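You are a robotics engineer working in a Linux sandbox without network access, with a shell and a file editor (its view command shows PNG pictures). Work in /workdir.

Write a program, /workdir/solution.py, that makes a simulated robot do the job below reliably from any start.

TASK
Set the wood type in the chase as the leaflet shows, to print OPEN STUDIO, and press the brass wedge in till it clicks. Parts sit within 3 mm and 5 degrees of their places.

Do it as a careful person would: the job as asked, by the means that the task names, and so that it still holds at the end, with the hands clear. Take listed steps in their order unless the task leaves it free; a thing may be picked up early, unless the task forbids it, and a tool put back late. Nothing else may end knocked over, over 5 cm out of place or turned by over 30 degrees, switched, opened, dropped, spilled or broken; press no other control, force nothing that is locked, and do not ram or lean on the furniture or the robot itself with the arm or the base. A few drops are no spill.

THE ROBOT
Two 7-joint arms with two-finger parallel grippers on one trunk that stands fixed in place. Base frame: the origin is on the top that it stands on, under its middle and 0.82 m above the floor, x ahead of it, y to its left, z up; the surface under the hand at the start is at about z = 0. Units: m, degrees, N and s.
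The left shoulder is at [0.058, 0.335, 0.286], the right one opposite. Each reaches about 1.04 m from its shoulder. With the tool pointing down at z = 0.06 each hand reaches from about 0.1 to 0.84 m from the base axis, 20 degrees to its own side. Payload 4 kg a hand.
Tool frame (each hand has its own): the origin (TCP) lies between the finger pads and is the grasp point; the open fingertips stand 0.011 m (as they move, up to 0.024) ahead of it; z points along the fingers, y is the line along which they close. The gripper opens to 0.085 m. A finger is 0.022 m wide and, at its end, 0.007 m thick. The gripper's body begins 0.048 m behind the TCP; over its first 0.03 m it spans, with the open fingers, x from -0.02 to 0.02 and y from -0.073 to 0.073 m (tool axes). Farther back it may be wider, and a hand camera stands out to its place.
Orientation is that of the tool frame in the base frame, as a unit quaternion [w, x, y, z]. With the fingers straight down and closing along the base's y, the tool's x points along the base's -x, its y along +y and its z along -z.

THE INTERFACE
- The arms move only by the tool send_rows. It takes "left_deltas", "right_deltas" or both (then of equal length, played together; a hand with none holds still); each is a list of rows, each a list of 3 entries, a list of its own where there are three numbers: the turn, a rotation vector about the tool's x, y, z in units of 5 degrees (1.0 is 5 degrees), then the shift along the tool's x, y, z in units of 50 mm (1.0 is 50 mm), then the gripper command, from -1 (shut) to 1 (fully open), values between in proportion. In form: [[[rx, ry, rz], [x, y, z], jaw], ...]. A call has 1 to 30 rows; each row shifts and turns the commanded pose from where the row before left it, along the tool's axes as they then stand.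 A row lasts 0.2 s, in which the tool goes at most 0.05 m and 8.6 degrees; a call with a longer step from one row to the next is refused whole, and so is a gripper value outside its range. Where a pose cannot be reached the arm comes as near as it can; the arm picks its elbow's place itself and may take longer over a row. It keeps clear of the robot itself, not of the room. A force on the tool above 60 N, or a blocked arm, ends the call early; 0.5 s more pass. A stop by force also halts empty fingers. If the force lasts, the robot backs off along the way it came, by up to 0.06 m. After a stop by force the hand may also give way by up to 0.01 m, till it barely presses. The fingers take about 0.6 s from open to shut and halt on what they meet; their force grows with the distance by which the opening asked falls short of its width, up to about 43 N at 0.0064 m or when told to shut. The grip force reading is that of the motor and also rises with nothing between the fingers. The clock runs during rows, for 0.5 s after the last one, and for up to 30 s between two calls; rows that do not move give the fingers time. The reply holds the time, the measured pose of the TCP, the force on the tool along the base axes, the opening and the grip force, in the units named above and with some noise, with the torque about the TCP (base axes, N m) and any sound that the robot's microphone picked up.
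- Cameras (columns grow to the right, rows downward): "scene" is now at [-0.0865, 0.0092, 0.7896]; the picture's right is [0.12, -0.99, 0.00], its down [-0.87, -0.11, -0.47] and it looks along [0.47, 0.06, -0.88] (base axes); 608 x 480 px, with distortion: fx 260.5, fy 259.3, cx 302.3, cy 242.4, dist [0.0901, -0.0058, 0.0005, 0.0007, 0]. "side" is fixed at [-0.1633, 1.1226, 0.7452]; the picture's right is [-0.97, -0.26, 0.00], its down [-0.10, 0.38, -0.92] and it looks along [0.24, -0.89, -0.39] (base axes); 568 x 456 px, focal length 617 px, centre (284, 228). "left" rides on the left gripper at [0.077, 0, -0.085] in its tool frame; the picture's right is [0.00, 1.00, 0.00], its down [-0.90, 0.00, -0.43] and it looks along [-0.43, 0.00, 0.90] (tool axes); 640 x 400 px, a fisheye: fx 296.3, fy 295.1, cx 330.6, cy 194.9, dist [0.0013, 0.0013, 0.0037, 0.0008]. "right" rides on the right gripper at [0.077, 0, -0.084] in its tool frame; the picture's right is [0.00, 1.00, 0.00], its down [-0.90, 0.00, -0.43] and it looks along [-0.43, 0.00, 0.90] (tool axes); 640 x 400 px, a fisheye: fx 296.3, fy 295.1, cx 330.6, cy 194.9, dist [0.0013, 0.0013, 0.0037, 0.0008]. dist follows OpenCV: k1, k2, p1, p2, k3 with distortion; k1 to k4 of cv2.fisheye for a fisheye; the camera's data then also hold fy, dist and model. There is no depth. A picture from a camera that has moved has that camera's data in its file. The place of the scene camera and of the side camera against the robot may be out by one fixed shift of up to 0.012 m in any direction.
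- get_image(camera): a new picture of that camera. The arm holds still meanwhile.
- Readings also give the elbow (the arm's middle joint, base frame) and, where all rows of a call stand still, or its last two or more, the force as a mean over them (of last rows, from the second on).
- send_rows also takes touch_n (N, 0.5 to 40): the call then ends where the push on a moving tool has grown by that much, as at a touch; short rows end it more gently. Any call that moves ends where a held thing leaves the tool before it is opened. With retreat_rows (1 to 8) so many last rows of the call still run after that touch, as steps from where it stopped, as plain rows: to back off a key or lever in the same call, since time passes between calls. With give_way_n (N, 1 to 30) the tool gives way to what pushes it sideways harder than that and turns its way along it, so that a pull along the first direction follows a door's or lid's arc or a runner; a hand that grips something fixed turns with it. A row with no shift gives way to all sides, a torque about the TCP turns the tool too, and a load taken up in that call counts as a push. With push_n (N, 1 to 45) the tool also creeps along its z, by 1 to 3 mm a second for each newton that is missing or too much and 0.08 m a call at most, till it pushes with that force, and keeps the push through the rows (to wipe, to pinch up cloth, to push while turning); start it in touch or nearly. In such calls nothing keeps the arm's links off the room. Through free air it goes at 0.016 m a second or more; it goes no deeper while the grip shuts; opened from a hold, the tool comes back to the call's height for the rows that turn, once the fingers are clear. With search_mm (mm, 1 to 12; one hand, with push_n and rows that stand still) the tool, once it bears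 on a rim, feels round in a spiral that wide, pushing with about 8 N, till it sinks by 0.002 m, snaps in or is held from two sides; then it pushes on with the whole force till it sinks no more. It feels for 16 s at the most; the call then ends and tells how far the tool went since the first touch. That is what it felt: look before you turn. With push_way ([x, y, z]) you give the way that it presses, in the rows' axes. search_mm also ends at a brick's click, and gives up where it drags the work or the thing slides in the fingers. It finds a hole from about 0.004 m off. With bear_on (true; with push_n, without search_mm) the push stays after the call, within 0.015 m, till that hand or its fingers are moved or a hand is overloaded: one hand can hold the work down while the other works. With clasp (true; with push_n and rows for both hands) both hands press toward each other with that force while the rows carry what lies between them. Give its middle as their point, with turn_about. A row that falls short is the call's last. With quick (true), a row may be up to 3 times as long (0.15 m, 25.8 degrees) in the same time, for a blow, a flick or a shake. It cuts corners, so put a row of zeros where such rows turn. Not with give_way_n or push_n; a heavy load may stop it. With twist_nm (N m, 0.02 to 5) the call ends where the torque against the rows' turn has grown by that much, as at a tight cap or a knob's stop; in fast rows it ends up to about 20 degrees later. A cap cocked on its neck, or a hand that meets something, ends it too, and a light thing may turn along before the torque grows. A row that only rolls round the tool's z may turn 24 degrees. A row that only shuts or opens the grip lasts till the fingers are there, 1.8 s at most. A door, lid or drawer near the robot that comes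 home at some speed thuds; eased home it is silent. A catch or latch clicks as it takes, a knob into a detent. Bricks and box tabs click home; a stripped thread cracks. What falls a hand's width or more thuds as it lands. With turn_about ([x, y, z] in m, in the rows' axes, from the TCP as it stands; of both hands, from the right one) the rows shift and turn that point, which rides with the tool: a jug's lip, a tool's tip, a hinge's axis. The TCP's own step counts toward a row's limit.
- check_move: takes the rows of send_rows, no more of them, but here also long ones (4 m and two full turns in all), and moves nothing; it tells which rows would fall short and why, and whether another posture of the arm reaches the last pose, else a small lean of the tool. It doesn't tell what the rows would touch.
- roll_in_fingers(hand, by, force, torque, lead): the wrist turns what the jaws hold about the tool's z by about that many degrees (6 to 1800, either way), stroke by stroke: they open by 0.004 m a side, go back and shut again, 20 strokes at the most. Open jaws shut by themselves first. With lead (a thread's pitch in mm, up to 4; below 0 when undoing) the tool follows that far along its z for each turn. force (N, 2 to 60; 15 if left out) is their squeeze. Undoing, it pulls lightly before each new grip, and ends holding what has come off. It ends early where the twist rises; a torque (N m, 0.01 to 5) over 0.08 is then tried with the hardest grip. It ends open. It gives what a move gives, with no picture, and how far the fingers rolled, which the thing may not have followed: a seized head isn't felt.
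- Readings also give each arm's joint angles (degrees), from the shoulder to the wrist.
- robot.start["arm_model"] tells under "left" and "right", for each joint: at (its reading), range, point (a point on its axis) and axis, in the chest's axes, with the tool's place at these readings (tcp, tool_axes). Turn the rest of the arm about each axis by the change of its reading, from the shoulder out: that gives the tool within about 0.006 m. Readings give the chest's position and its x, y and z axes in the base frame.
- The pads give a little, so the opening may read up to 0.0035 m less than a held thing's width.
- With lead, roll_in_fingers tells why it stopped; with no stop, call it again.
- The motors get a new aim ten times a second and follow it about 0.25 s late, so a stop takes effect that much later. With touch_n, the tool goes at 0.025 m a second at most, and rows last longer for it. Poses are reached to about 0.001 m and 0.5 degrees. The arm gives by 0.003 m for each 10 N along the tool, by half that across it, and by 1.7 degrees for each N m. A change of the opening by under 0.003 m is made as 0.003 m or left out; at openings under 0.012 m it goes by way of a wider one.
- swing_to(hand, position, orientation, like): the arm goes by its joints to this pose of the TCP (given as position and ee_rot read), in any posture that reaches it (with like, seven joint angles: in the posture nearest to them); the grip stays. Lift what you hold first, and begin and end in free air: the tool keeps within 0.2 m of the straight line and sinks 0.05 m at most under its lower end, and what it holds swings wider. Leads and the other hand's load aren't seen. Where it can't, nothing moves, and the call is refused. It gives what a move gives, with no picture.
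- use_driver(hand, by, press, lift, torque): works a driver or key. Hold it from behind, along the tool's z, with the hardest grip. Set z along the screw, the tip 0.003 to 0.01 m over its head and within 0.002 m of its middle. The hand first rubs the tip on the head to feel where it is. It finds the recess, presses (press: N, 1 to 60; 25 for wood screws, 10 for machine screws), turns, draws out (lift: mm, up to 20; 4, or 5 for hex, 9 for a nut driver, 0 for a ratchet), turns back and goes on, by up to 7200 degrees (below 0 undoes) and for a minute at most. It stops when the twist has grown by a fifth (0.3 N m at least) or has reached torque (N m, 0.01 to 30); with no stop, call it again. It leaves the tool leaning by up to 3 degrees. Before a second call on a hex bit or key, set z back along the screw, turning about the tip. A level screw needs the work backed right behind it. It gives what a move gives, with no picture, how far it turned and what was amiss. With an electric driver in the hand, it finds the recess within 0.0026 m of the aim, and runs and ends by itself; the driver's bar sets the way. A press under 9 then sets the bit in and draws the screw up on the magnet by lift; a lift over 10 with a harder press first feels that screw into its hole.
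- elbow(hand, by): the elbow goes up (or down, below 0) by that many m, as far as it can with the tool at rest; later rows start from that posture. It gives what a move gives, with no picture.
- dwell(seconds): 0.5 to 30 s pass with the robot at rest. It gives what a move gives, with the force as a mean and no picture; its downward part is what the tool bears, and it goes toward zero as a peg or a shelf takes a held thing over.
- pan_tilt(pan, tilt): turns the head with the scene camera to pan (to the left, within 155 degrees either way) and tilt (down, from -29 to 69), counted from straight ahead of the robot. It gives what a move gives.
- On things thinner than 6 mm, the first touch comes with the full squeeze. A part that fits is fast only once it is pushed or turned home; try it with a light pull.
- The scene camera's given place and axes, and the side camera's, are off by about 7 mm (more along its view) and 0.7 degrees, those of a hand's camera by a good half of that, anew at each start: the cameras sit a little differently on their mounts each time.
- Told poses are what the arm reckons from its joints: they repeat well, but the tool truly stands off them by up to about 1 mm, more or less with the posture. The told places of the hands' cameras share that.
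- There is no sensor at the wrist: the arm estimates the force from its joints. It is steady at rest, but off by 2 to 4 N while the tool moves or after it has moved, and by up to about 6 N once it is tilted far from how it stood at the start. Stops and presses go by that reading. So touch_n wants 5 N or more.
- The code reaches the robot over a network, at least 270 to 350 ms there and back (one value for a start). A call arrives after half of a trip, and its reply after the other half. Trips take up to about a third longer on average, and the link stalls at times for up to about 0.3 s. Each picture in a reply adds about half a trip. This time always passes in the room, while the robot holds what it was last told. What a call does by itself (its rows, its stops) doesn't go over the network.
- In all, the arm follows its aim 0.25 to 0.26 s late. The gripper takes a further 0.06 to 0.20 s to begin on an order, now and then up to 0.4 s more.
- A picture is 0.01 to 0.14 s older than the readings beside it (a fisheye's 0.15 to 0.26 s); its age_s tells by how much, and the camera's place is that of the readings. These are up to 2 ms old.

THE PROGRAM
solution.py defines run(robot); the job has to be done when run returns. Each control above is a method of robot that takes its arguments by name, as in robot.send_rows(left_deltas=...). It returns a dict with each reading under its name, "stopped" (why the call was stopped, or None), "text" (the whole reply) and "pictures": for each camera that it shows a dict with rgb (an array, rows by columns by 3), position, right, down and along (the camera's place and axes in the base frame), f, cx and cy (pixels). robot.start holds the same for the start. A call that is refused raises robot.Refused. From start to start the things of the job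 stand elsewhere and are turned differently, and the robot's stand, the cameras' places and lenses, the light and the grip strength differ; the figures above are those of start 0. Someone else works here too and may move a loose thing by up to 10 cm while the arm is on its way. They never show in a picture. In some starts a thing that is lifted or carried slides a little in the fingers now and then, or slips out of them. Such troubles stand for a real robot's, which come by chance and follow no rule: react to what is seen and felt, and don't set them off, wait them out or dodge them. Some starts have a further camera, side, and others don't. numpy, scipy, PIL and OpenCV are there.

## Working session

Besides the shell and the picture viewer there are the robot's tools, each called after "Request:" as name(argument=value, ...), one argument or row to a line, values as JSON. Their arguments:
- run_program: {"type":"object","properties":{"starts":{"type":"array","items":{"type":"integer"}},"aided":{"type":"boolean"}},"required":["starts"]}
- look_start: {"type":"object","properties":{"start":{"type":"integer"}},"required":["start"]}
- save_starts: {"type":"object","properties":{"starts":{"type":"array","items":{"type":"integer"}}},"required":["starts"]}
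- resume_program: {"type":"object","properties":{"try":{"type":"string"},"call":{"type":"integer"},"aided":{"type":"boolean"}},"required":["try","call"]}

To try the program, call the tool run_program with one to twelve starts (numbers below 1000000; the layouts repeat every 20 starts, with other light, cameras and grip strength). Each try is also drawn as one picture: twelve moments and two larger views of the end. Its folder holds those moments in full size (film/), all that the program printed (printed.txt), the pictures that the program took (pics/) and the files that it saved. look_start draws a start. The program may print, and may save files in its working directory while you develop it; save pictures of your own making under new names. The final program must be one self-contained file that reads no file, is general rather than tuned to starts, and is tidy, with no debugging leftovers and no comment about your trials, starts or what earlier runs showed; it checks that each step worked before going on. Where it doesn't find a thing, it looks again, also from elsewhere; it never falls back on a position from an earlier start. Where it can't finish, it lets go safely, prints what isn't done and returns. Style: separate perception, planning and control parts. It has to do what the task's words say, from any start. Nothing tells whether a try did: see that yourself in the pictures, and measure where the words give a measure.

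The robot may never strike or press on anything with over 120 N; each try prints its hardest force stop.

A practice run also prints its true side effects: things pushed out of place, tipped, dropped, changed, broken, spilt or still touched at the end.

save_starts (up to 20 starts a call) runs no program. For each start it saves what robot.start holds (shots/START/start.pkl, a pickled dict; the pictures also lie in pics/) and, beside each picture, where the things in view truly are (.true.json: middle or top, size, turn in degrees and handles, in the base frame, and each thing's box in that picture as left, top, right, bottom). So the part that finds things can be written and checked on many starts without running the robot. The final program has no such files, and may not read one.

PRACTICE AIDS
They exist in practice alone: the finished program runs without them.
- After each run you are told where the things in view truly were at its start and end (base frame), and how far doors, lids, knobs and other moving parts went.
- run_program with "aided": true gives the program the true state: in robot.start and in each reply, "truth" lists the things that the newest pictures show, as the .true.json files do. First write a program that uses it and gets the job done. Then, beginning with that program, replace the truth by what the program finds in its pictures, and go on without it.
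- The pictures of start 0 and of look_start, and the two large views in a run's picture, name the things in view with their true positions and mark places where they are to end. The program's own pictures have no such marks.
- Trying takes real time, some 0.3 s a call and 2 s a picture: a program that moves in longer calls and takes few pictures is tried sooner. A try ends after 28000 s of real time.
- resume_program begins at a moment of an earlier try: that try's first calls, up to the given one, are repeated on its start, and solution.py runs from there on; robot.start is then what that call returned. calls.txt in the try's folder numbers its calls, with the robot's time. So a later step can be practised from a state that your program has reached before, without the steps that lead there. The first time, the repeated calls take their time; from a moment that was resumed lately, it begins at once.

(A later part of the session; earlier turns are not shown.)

```bash
cd /workdir/runs/017_*29 && sed -n '2141,2640p' debug.txt | grep '^refit\|^##\|^inspect\|^chase' | sed 's/ tilt [0-9.]*//; s/refit //; s/ yaw//' | tr '\n' '|' | sed 's/chase/\nchase/g' | cut -c1-520
```

```text
## O is set|
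chase [250.8 95.5 25.8] -92.30 s0.80|O [68.3 39.2 0.0] -0.20 s0.80|P [-15.1 41.4 -0.0] 1.04 s0.00|E [-45.8 41.2 -0.0] 4.00 s0.00|N [-22.2 39.1 -0.0] -0.02 s1.00|spacer [-58.8 39.0 -0.0] 0.12 s1.00|strip [-0.1 11.8 -0.0] -0.77 s0.93|S [68.2 -18.1 0.0] -0.02 s0.91|T [38.1 -17.9 0.0] 0.02 s0.91|U [7.9 -17.4 0.0] 0.30 s0.77|D [-27.0 -19.2 -0.0] 0.49 s0.44|I [-50.3 -17.7 -0.0] -0.37 s0.31|O [-67.8 -17.8 -0.0] -0.60 s0.61|
chase [251.3 95.8 25.7] -92.34 s0.96|P [-14.8 40.9 -0.0] 1.08 s0.00|E [-45.5 40.7 0.0] 4.04 s0.00|D [-26.3 -19.0 0.0] 0.35 s0.31|I [-49.9 -18.4 -0.0] -0.16 s0.89|
chase [250.8 96.2 25.9] -92.35 s0.91|P [-14.4 39.1 0.0] 0.35 s0.60|E [-43.4 40.3 0.0] 3.64 s0.17|D [-26.8 -19.3 -0.0] -0.21 s0.34|## E is no longer in its place|## D is no longer in its place|## E is set|
chase [250.8 95.8 25.5] -92.39 s0.92|
chase [250.7 95.8 25.8] -92.34 s0.74|O [68.4 39.3 0.0] 0.17 s1.00|N [-22.1 39.2 0.0] 0.12 s1.00|P [38.4 39.3 -0.0] 0.17 s0.98|E [8.1 39.2 0.0] -0.12 s1.00|spacer [-58.3 39.1 -0.0] 0.05 s0.88|strip [0.4 11.5 -0.0] -0.15 s0.72|S [68.3 -18.0 0.0] 0.22 s1.00|T [38.3 -17.8 0.0] 0.03 s0.95|U [8.2 -17.4 -0.0] 0.09 s0.79|O [-67.6 -17.8 -0.0] -0.11 s0.92|I [-44.1 -17.6 0.0] 0.05 s0.94|inspect D [-22.1 -19.1 0.2] 0.38|
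chase [250.8 95.6 25.8] -92.32 s0.80|O [68.5 39.2 -0.0] 0.07 s1.00|N [-22.1 39.2 0.0] 0.07 s1.00|P [38.3 39.2 -0.0] 0.11 s1.00|E [8.1 39.2 0.0] -0.07 s1.00|spacer [-58.2 39.1 -0.0] 0.05 s0.87|strip [0.4 11.5 -0.0] -0.15 s0.00|S [68.3 -18.1 0.0] -0.11 s1.00|T [38.3 -17.8 0.0] -0.17 s0.94|U [8.1 -17.4 0.0] -0.26 s0.87|O [-67.6 -17.9 -0.0] -0.37 s0.91|I [-44.2 -17.7 -0.0] -0.13 s1.00|inspect D [-22.2 -17.8 0.3] 0.40|## D is set|
chase [251.0 95.6 25.8] -92.32 s0.75|O [68.3 39.2 0.0] 0.06 s0.90|P [-14.9 38.9 -0.0] 0.32 s0.00|E [8.1 39.2 0.0] -0.27 s0.97|N [-22.2 39.1 -0.0] -0.02 s1.00|spacer [-58.2 39.0 -0.0] 0.11 s1.00|strip [0.4 11.5 -0.0] -0.15 s0.00|S [68.1 -18.1 0.0] -0.26 s0.94|T [38.1 -17.8 0.0] -0.42 s0.92|U [7.9 -17.3 0.0] 0.19 s0.87|D [-22.2 -17.8 0.0] 0.03 s0.87|I [-50.1 -17.6 -0.0] -0.48 s0.63|O [-67.7 -17.8 -0.0] -0.38 s0.83|
chase [251.6 95.9 25.8] -92.34 s0.96|P [-14.6 38.4 -0.0] 0.34 s0.00|
chase [250.4 95.9 25.9] -92.32 s0.90|P [-14.7 38.9 0.0] 0.23 s0.47|## P is no longer in its place|## P is set|
chase [251.0 95.7 25.9] -92.34 s0.77|O [68.4 39.2 0.0] -0.13 s0.80|P [38.1 39.2 -0.0] 0.08 s0.92|E [8.0 39.2 0.0] -0.13 s1.00|N [-22.2 39.1 0.0] -0.06 s1.00|spacer [-58.2 39.0 -0.0] 0.13 s1.00|strip [0.4 11.5 -0.0] -0.15 s0.00|S [68.2 -18.1 0.0] -0.16 s0.88|T [38.1 -17.8 0.0] -0.31 s0.92|U [8.0 -17.3 0.0] -0.37 s0.90|D [-22.2 -17.8 0.0] -0.02 s0.85|I [-50.0 -17.6 -0.0] -0.46 s0.00|O [-67.7 -17.8 0.0] -0.34 s0.84|
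chase [251.4 95.7 25.5] -92.34 s0.93|I [-50.0 -17.9 -0.0] -0.46 s0.00|
chase [250.6 96.2 25.8] -92.34 s0.91|I [-49.5 -17.1 -0.0] -0.46 s0.00|## I is no longer in its place|## I is set|
chase [251.0 95.8 25.9] -92.37 s0.78|O [68.3 39.2 0.0] -0.21 s0.82|P [38.2 39.2 0.0] -0.05 s1.00|E [8.0 39.2 0.0] -0.00 s1.00|N [-22.2 39.1 -0.0] 0.01 s0.99|spacer [-58.2 39.0 -0.0] 0.22 s1.00|strip [0.4 11.5 -0.0] -0.15 s0.00|S [68.2 -18.1 0.0] -0.22 s0.92|T [38.1 -17.8 0.0] -0.22 s0.93|U [7.9 -17.4 0.0] 0.23 s0.86|D [-22.2 -17.8 -0.0] 0.11 s0.87|I [-44.2 -17.8 -0.0] -0.36 s0.93|O [-67.7 -17.8 -0.0] -0.38 s0.84|
chase [252.3 95.4 25.9] -91.59 s0.98|## another try: wedge met something on its way into the 
chase|
chase [252.9 96.3 25.6] -91.56 s0.91|
chase [252.5 95.9 26.2] -91.59 s0.90|O [68.1 39.2 0.1] 0.06 s0.99|P [38.2 39.2 0.1] 0.54 s0.97|E [8.0 39.2 0.0] -0.04 s0.98|N [-22.4 39.3 0.0] 0.31 s0.98|spacer [-60.1 39.1 -0.0] -0.22 s1.00|strip [-0.4 11.2 0.0] -0.03 s0.90|S [67.9 -21.7 0.1] 0.03 s0.88|T [37.8 -20.5 0.0] -0.02 s0.85|U [7.7 -19.3 0.0] -0.03 s0.62|D [-22.7 -18.6 0.0] -0.13 s0.80|I [-45.2 -17.8 -0.0] -0.16 s0.80|O [-67.9 -18.7 -0.0] 0.05 s0.90|## S is no longer in its place|## T is no longer in its place|
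chase [251.6 97.0 26.0] -91.53 s0.64|O [68.9 39.5 0.0] -0.19 s0.72|N [-22.2 39.9 -0.0] 0.11 s0.99|P [38.7 39.6 0.0] 0.25 s0.87|E [8.3 39.7 0.0] -0.24 s1.00|strip [-0.4 11.7 0.0] -0.18 s0.75|T [38.2 -20.3 0.0] -0.22 s0.94|U [7.9 -19.0 0.1] -0.45 s0.91|D [-22.5 -18.3 0.0] -0.43 s0.87|inspect S [68.8 -21.4 0.2] -0.36|
chase [251.8 96.8 26.0] -91.52 s0.59|O [68.9 39.4 0.1] -0.14 s0.80|N [-22.1 39.7 -0.0] 0.09 s0.99|P [38.8 39.5 0.0] 0.01 s0.93|E [8.4 39.5 0.0] 0.07 s1.00|strip [-0.4 11.7 0.0] -0.18 s0.00|T [38.2 -20.3 0.1] -0.38 s0.83|U [7.9 -19.1 0.0] -0.34 s0.85|D [-22.4 -18.3 -0.0] -0.47 s0.85|inspect S [68.7 -17.2 0.2] 0.56|## S is set|
chase [252.2 96.6 25.9] -91.41 s0.71|O [69.1 39.3 0.0] -0.28 s0.86|N [-21.8 39.8 -0.0] -0.10 s1.00|P [39.0 39.5 0.0] -0.04 s0.87|E [8.7 39.5 -0.0] -0.18 s1.00|spacer [-60.0 39.7 -0.0] -0.14 s0.97|strip [-0.9 11.8 0.0] -0.03 s0.93|S [68.6 -17.3 0.0] 0.09 s0.82|U [8.1 -19.0 0.1] -0.33 s0.83|D [-22.2 -18.3 0.0] -0.30 s0.87|I [-45.2 -17.3 -0.0] -0.06 s0.85|inspect T [38.5 -20.4 0.3] -0.12|
chase [252.0 96.8 26.2] -91.52 s0.73|O [69.1 39.4 0.0] 0.15 s0.83|N [-21.8 39.7 -0.0] 0.04 s1.00|P [39.0 39.5 0.0] 0.02 s1.00|E [8.7 39.5 0.0] -0.05 s0.99|spacer [-60.0 39.5 -0.0] -0.23 s1.00|strip [-0.9 11.8 -0.0] -0.03 s0.00|S [68.8 -17.1 0.0] 0.38 s0.84|U [8.2 -19.1 0.1] -0.18 s0.80|D [-22.2 -18.4 0.0] -0.21 s0.84|I [-45.0 -16.9 -0.0] -0.38 s0.83|inspect T [38.6 -17.1 -0.1] 0.37|## T is set|
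chase [252.5 95.6 26.2] -91.57 s0.86|O [68.2 39.2 0.1] 0.24 s0.99|P [38.2 39.1 0.1] 0.29 s0.95|E [8.1 39.3 0.0] -0.09 s0.91|N [-22.3 39.3 0.0] 0.13 s0.96|spacer [-60.1 39.2 -0.0] -0.03 s1.00|strip [-0.4 11.3 -0.0] -0.21 s0.85|S [68.0 -17.2 0.1] 0.54 s0.89|T [38.0 -17.1 0.1] 0.58 s0.83|U [7.7 -19.1 0.0] -0.16 s0.69|D [-22.7 -18.6 0.0] -0.01 s0.65|I [-45.3 -16.8 -0.0] 0.04 s0.77|O [-67.8 -18.7 -0.0] 0.14 s0.92|
chase [252.7 95.5 25.7] -91.53 s0.96|## another try: wedge met something on its way into the 
chase|
chase [252.8 96.3 25.6] -91.60 s0.92|
chase [252.8 95.6 26.1] -91.58 s0.88|O [68.1 39.2 0.1] -0.05 s1.00|P [38.1 39.2 0.1] 0.65 s0.95|E [8.0 39.3 0.0] 0.01 s0.98|N [-22.5 39.3 0.0] -0.05 s0.97|spacer [-60.2 39.2 -0.0] -0.03 s1.00|strip [-0.3 11.6 -0.0] 0.34 s0.58|S [68.2 -17.0 0.1] 0.48 s0.89|T [38.2 -17.1 0.0] 0.22 s0.86|U [8.0 -17.9 0.0] 0.41 s0.68|D [-22.4 -18.4 -0.0] -0.05 s0.94|I [-44.7 -22.1 -0.0] 0.20 s0.93|O [-68.0 -18.6 -0.0] -0.16 s0.96|## I is no longer in its place|
```

```bash
cd /workdir/runs/017_*29 && sed -n '2335,2380p' debug.txt | grep -v '^refit\|^hit\|^check' | cut -c1-175 | sed 's/stopped in row/row/; s/the force on the tool changed.*//' ; grep -n '^chase' debug.txt | awk '{print $1,$2,$3}' | sed 's/:chase//' | awk '{y=$3+0; if (NR>1 && (y-p>3 || p-y>3)) print prev, "->", $0; p=y; prev=$0}'
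```

```text
move 2219.5 l [214.5, 407.9, 174.2] e[-0.1, 0.4, 0.0] F[-0.2, 2.0, -0.1] w74.4   {'stops so far': 1} J[-101, 41, -114, 140, 41, 66, 27] E[-0.01, 0.59, 0.61]
move 2221.3 l [214.7, 407.8, 174.0] e[0.1, 0.3, -0.2] F[-0.9, 1.4, 1.1] w74.4 elbow -0.046  {'stops so far': 1} J[-98, 45, -116, 140, 43, 70, 22] E[0.01, 0.62, 0.59]
move 2222.4 l [231.5, 372.4, 169.9] e[-0.0, 0.4, 0.1] F[-1.8, 1.3, -1.2] w74.4   {'stops so far': 1} J[-89, 38, -111, 140, 40, 63, 14] E[0.05, 0.58, 0.62]
move 2224.2 l [231.7, 371.6, 169.4] e[0.2, -0.4, -0.4] F[-1.6, 1.4, -0.2] w74.4 elbow -0.061  {'stops so far': 1} J[-80, 50, -117, 140, 45, 74, -1] E[0.1, 0.65, 0.56]
move 2225.2 l [240.6, 337.0, 165.3] e[0.4, 0.4, -0.2] F[-0.6, 2.0, -0.8] w74.4   {'stops so far': 1} J[-72, 44, -112, 140, 44, 67, -9] E[0.13, 0.61, 0.6]
move 2226.6 l [240.2, 336.2, 165.1] e[0.0, -0.4, -0.4] F[-1.3, 2.0, -0.4] w74.4 elbow -0.038  {'stops so far': 1} J[-67, 51, -116, 140, 47, 74, -18] E[0.17, 0.63, 0.56]
move 2227.9 l [242.0, 301.3, 160.9] e[0.4, 0.1, -0.3] F[-1.3, 1.3, 0.2] w74.4   {'stops so far': 1} J[-59, 45, -111, 140, 46, 68, -27] E[0.2, 0.59, 0.59]
move 2229.3 l [241.8, 301.5, 160.8] e[0.2, 0.3, -0.4] F[-1.0, 1.0, -0.2] w74.4 elbow -0.031  {'stops so far': 1} J[-56, 50, -114, 141, 48, 73, -33] E[0.23, 0.6, 0.56]
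move 2230.3 l [236.4, 266.0, 156.6] e[0.4, 0.2, -0.3] F[-1.0, 2.6, 0.1] w74.4   {'stops so far': 1} J[-48, 44, -108, 140, 47, 66, -41] E[0.24, 0.55, 0.59]
move 2231.8 l [236.4, 266.0, 156.6] e[0.4, 0.2, -0.3] F[-1.6, 1.2, 1.1] w74.4 elbow -0.039  {'stops so far': 1} J[-43, 52, -113, 141, 49, 74, -49] E[0.29, 0.56, 0.55]
move 2232.8 l [222.7, 229.9, 151.9] e[-0.1, -0.4, -0.7] F[-1.0, 1.5, 0.5] w74.4   {'stops so far': 1} J[-34, 46, -108, 141, 49, 67, -59] E[0.3, 0.51, 0.58]
move 2234.2 l [222.8, 230.0, 151.8] e[0.0, -0.3, -0.8] F[-2.4, 0.3, -1.2] w74.4 elbow -0.033  {'stops so far': 1} J[-31, 51, -111, 141, 50, 72, -64] E[0.33, 0.51, 0.55]
move 2235.2 l [199.9, 194.4, 147.6] e[0.2, -0.5, -0.6] F[-0.9, 1.9, 0.2] w74.4   {'stops so far': 1} J[-21, 46, -106, 141, 50, 66, -75] E[0.33, 0.45, 0.58]
move 2236.6 l [200.1, 194.8, 147.2] e[0.4, -0.1, -1.0] F[-1.2, 2.0, -0.1] w74.4 elbow -0.037  {'stops so far': 1} J[-19, 51, -109, 141, 51, 71, -80] E[0.36, 0.45, 0.56]
move 2237.7 l [181.9, 159.3, 142.6] e[0.5, -0.2, -1.3] F[0.4, 1.5, 0.5] w74.4   {'stops so far': 1} J[-8, 47, -102, 139, 52, 66, -89] E[0.36, 0.39, 0.58]
move 2239.1 l [181.9, 159.6, 142.6] e[0.5, 0.1, -1.3] F[-0.1, 1.1, 0.4] w74.4 elbow -0.041  {'stops so far': 1} J[-5, 55, -108, 139, 54, 74, -96] E[0.4, 0.37, 0.53]
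move 2241.1 l [174.9, -17.8, 121.4] e[0.7, -0.2, -0.9] F[0.4, 3.0, 1.3] w74.4   {'stops so far': 1} J[24, 56, -83, 116, 60, 71, -114] E[0.38, 0.2, 0.53]
move 2242.6 l [174.6, -17.9, 121.0] e[0.4, -0.3, -1.3] F[-1.5, 0.9, 0.5] w74.4 elbow -0.045  {'stops so far': 1} J[24, 63, -91, 116, 65, 79, -119] E[0.41, 0.19, 0.48]
move 2244.4 l [169.4, -159.3, 103.6] e[0.9, 0.0, -1.4] F[-1.5, 1.7, 1.3] w74.4   {'stops so far': 1} J[41, 67, -81, 90, 67, 82, -125] E[0.36, 0.09, 0.45]
move 2246.5 l [170.7, -162.0, 84.0] e[0.5, -0.1, -0.6] F[-1.8, 1.7, 0.7] w74.4   {'stops so far': 1} J[41, 69, -79, 91, 68, 80, -125] E[0.36, 0.08, 0.45]
move 2248.5 l [170.9, -161.9, 58.4] e[0.7, -0.0, -0.2] F[-1.9, 1.0, 0.0] w74.4 {'touch_n': 7}  {'stops so far': 1} J[41, 71, -77, 92, 71, 78, -127] E[0.37, 0.08, 0.43]
move 2250.5 l [171.0, -162.0, 58.6] e[0.8, -0.1, -0.0] F[-1.2, 2.3, 0.5] w60.1   {'stops so far': 1} J[41, 71, -77, 92, 71, 78, -127] E[0.37, 0.08, 0.43]
move 2252.2 l [170.7, -162.2, 104.8] e[0.5, -0.3, -0.2] F[-0.9, 0.3, -4.1] w60.1   {'stops so far': 1} J[41, 67, -80, 89, 66, 81, -125] E[0.36, 0.09, 0.46]
move 2254.9 l [198.8, 98.2, 105.0] e[0.1, 0.3, 0.0] F[-0.3, 1.2, -3.1] w60.1   {'stops so far': 1} J[6, 60, -94, 133, 65, 73, -134] E[0.42, 0.3, 0.5]
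held wedge [-0.0, -3.8, -1.2, -0.6, -0.1, -0.1] s0.90 #0
chase [252.3 95.4 25.9] yaw -91.59 tilt 0.0 s0.98
move 2256.9 l [203.9, 96.8, 96.3] e[0.3, 0.1, 0.1] F[-1.4, 1.8, -3.2] w60.1   {'stops so far': 1} J[7, 60, -92, 133, 67, 72, -136] E[0.42, 0.3, 0.5]
move 2258.8 l [203.6, 96.7, 78.8] e[0.1, -0.0, -0.4] F[-0.7, 2.3, -2.1] w60.1 {'touch_n': 7}  {'stops so far': 1} J[8, 62, -89, 135, 70, 71, -137] E[0.43, 0.29, 0.49]
move 2260.2 l [202.2, 96.6, 76.5] e[-1.3, -0.1, 12.7] F[-3.7, 0.6, -3.9] w60.1 {'touch_n': 7} row 3 (left hand): 
move 2261.3 l [202.9, 96.7, 79.9] e[-0.6, -0.0, 0.7] F[-6.7, 2.4, -3.3] w60.1   {'stops so far': 1} J[8, 62, -90, 134, 70, 71, -137] E[0.43, 0.29, 0.49]
move 2262.6 l [203.1, 96.3, 79.9] e[-0.4, 1.0, 0.7] F[-8.2, 3.6, -2.7] w60.1   {'stops so far': 1} J[8, 62, -90, 134, 70, 71, -137] E[0.43, 0.29, 0.49]
move 2264.0 l [202.8, 96.1, 76.7] e[-0.7, 0.8, 12.9] F[-4.8, 3.2, -0.8] w60.1 {'touch_n': 7} row 3 (left hand): 
move 2265.0 l [202.9, 96.1, 78.5] e[-0.6, -0.6, -0.7] F[-7.1, 1.6, -2.7] w60.1   {'stops so far': 1} J[8, 62, -89, 135, 70, 70, -138] E[0.43, 0.29, 0.49]
move 2266.3 l [203.0, 96.4, 78.7] e[-0.6, -1.7, -0.5] F[-7.1, 0.3, -2.4] w60.1   {'stops so far': 1} J[8, 62, -89, 135, 70, 70, -138] E[0.43, 0.29, 0.49]
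move 2267.8 l [202.6, 96.6, 76.7] e[-1.0, -1.5, 12.9] F[-3.2, 2.3, -2.8] w60.1 {'touch_n': 7} row 3 (left hand): 
move 2268.9 l [203.1, 97.1, 78.7] e[-0.4, 0.4, -0.5] F[-3.1, 2.2, -3.4] w60.1   {'stops so far': 1} J[8, 61, -89, 135, 70, 70, -138] E[0.42, 0.29, 0.49]
move 2270.1 l [203.2, 94.6, 78.8] e[-0.3, 0.7, -0.4] F[-3.8, 3.1, -3.2] w60.1   {'stops so far': 1} J[8, 62, -89, 134, 70, 70, -137] E[0.42, 0.29, 0.49]
move 2271.8 l [202.5, 94.0, 70.4] e[-1.0, 0.1, 6.6] F[-1.7, 2.5, -4.1] w60.1 {'touch_n': 7} row 4 (left hand): 
move 2273.0 l [203.3, 96.0, 79.7] e[-0.2, -0.7, 0.5] F[-4.9, -1.2, -3.2] w60.1   {'stops so far': 1} J[8, 61, -88, 134, 70, 69, -137] E[0.42, 0.29, 0.5]
move 2274.3 l [203.7, 98.9, 80.3] e[0.1, -0.6, 1.1] F[-3.8, -0.2, -3.4] w60.1   {'stops so far': 1} J[7, 61, -89, 135, 70, 69, -137] E[0.42, 0.29, 0.5]
move 2275.8 l [202.8, 99.0, 76.4] e[-0.8, -0.5, 12.6] F[-2.5, 0.0, -5.4] w60.1 {'touch_n': 7} row 3 (left hand): 
move 2277.1 l [203.2, 98.3, 79.3] e[-0.3, 1.6, 0.1] F[-6.4, 2.8, -5.0] w60.1   {'stops so far': 1} J[8, 61, -88, 135, 69, 69, -136] E[0.42, 0.29, 0.5]
## another try: wedge met something on its way into the chase
move 2278.8 l [205.5, 97.3, 127.5] e[2.0, 0.6, 0.5] F[0.9, 1.1, -3.9] w60.1   {'stops so far': 1} J[4, 56, -96, 131, 60, 73, -131] E[0.4, 0.32, 0.53]
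```

```bash
cd /workdir/runs && for d in 012_start0 013_start8 013_start23 014_start21 014_start24 014_start27 015_start2[2568] 015_start30 017_start104; do echo "== $d $(grep 'held wedge' $d/debug.txt | tail -1)"; n=$(grep -n 'held wedge' $d/debug.txt | tail -1 | cut -d: -f1); tail -n +$n $d/debug.txt | grep '^move' | sed -n '2,6p' | grep 'touch_n\|push_n' | sed 's/stopped in row/row/; s/: the force on the tool changed.*//; s/ J\[.*//; s/move [0-9.]* //; s/{.touch_n.: 7}//' | cut -c1-130; done
```

```text
== 012_start0 held wedge [0.2, 0.4, -1.7, -1.4, -0.1, 0.1] s0.82
l [236.2, -10.4, 80.3] e[1.0, 0.1, 0.4] F[1.2, 1.5, -4.0] w59.8   
l [236.1, -10.7, 65.9] e[0.9, -0.2, 1.4] F[0.9, 1.5, -0.9] w59.8   
l [235.8, -10.9, 65.3] e[0.6, -0.4, 0.8] F[0.3, 4.4, 9.7] w59.8 {'push_n': 12}  
l [235.6, -10.8, 64.1] e[-0.2, 0.1, -1.2] F[-0.6, 6.7, 22.2] w59.8 {'push_n': 25}  {'heard': 'snap'}
l [235.8, -10.7, 61.4] e[0.2, 0.1, -2.7] F[0.0, 9.9, 37.2] w59.8 {'push_n': 40}  
== 013_start8 held wedge [-0.1, -1.7, -1.5, -0.4, 0.1, 0.1] s0.87 #0
l [204.2, 133.5, 80.1] e[-0.1, 0.1, 0.6] F[1.1, -1.3, -1.8] w59.9   {'hardest press of base, trunk or arm so far': '95 N', 'stops 
l [203.5, 132.8, 65.1] e[-0.8, -0.6, 1.0] F[-1.4, 0.8, 0.2] w59.9   {'hardest press of base, trunk or arm so far': '95 N', 'stops 
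l [203.2, 133.0, 61.2] e[-1.1, -0.4, -2.9] F[-2.3, 2.7, 23.5] w59.9 {'push_n': 26}  {'heard': 'snap', 'hardest press of base, trun
== 013_start23 held wedge [-0.0, -2.1, -2.3, -0.4, 0.1, 0.2] s0.79 #0
l [246.7, -72.8, 80.5] e[-0.5, 0.3, 0.2] F[0.8, 0.6, -1.5] w60.1   
l [246.7, -73.6, 65.9] e[-0.5, -0.5, 1.0] F[-0.9, -0.6, 0.2] w60.1   
l [247.0, -73.9, 62.2] e[-0.2, -0.8, -2.7] F[-1.7, 1.4, 22.3] w60.1 {'push_n': 26}  
l [246.8, -74.1, 61.2] e[-0.2, -0.2, -1.0] F[-3.7, 4.1, 31.1] w60.1 {'push_n': 35}  {'heard': 'snap'}
== 014_start21 held wedge [0.1, -0.2, -1.1, -0.6, -0.2, -0.1] s0.83 #0
r [238.8, 146.2, 78.8] e[0.1, -0.1, 0.1] F[1.5, 0.7, -1.6] w60.0   
r [238.3, 146.6, 64.7] e[-0.4, 0.3, 1.4] F[0.2, 1.0, 2.0] w60.0   
r [239.0, 147.0, 62.2] e[0.3, 0.7, -1.1] F[-2.9, -5.6, 23.4] w60.0 {'push_n': 26}  
r [238.6, 146.4, 61.3] e[-0.4, -0.6, -0.9] F[-3.2, -8.3, 31.3] w60.0 {'push_n': 35}  {'heard': 'snap'}
== 014_start24 held wedge [0.0, -1.3, -1.2, -0.5, -0.1, -0.0] s0.79 #0
l [221.4, 1.3, 78.7] e[-0.1, -0.5, -0.2] F[-0.5, -2.2, -2.3] w60.0   
l [221.6, 1.8, 66.2] e[0.1, 0.0, 2.7] F[1.0, -2.8, -2.9] w60.0  row 4 (left hand)
l [221.5, 1.6, 62.1] e[-0.1, -0.2, -4.1] F[-1.4, 5.5, 22.0] w60.0 {'push_n': 26}  
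l [221.6, 2.1, 61.1] e[0.1, 0.5, -1.0] F[-1.5, 10.3, 31.9] w60.0 {'push_n': 35}  {'heard': 'snap'}
== 014_start27 held wedge [-0.0, -2.6, -2.0, -0.2, 0.0, -0.0] s0.64 #0
l [220.7, 52.1, 80.0] e[-0.3, -0.1, -0.4] F[-0.4, -1.5, -3.0] w60.0   
l [220.0, 51.9, 67.6] e[-1.0, -0.3, 2.6] F[-2.8, -1.1, -2.0] w60.0  row 4 (left hand)
l [219.4, 52.1, 65.5] e[-0.6, 0.2, -2.1] F[-5.2, 4.5, 23.2] w60.0 {'push_n': 26}  {'heard': 'snap'}
== 015_start22 held wedge [0.3, -1.2, -0.5, -0.4, -0.1, 0.3] s0.96 #0
l [229.6, 79.6, 78.1] e[-0.2, -0.3, -0.3] F[1.4, -1.7, -2.9] w60.0   
l [229.6, 79.5, 64.4] e[-0.2, -0.4, 1.4] F[-0.5, -1.9, 0.2] w60.0   
l [229.4, 79.3, 61.4] e[-0.4, -0.6, -1.6] F[-1.9, 2.4, 22.3] w60.0 {'push_n': 26}  {'heard': 'snap'}
== 015_start25 held wedge [0.0, -0.0, -0.9, -0.6, -0.1, -0.1] s0.89 #0
l [227.0, 89.5, 78.4] e[0.7, -0.1, -0.1] F[-0.3, 0.7, -4.6] w60.0   
l [226.8, 89.0, 64.6] e[0.5, -0.6, 1.5] F[0.3, -0.3, 0.1] w60.0   
l [227.0, 89.3, 61.6] e[0.7, -0.3, -1.5] F[-1.7, 2.5, 22.5] w60.0 {'push_n': 26}  {'heard': 'snap'}
== 015_start26 held wedge [0.1, -1.1, -1.4, -0.6, -0.1, -0.0] s0.79 #0
l [239.4, -4.9, 78.2] e[-0.6, 0.1, -0.5] F[-0.5, -1.1, -1.4] w60.1   
l [239.7, -4.8, 64.2] e[-0.3, 0.2, 0.9] F[-1.7, 0.3, -0.3] w60.1   
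l [239.2, -4.4, 62.9] e[-0.8, 0.6, -0.4] F[-5.6, 5.1, 22.5] w60.1 {'push_n': 26}  {'heard': 'snap'}
== 015_start28 held wedge [0.2, -1.6, 0.7, -0.4, -0.1, 0.1] s0.83 #0
l [204.6, 133.8, 77.4] e[0.3, -0.0, -0.0] F[-1.1, 0.8, -1.8] w60.0   
l [204.2, 133.2, 63.7] e[-0.1, -0.6, 1.7] F[-2.5, 1.0, -2.4] w60.0  row 4 (left hand)
l [203.7, 133.1, 61.3] e[-0.5, -0.1, -2.4] F[-3.5, 4.4, 24.6] w60.0 {'push_n': 26}  {'heard': 'snap'}
== 015_start30 held wedge [-0.0, -2.2, -2.0, -0.4, 0.0, 0.0] s0.84 #0
l [246.9, 54.3, 80.4] e[-0.1, -0.2, 0.0] F[-1.4, 1.7, -2.0] w60.0   
l [247.0, 54.8, 67.5] e[-0.0, 0.3, 2.5] F[-1.5, 0.9, -3.3] w60.0  row 4 (left hand)
l [246.4, 54.8, 61.7] e[-0.6, 0.0, -5.8] F[-3.6, 9.3, 23.0] w60.0 {'push_n': 26}  {'heard': 'snap'}
== 017_start104 held wedge [0.0, -1.6, -2.2, -0.4, -0.0, 0.1] s0.83 #0
l [221.7, 1.4, 79.8] e[-0.1, -0.1, -0.2] F[-1.1, -2.1, -1.3] w60.0   
l [221.2, 1.7, 65.3] e[-0.6, 0.2, 0.7] F[-1.9, -0.1, 1.0] w60.0   
l [221.2, 1.5, 62.4] e[-0.6, 0.0, -2.2] F[-4.0, 5.2, 23.8] w60.0 {'push_n': 26}  
l [221.0, 2.0, 61.5] e[-0.2, 0.5, -0.9] F[-4.5, 9.1, 31.9] w60.0 {'push_n': 35}  {'heard': 'snap'}
```

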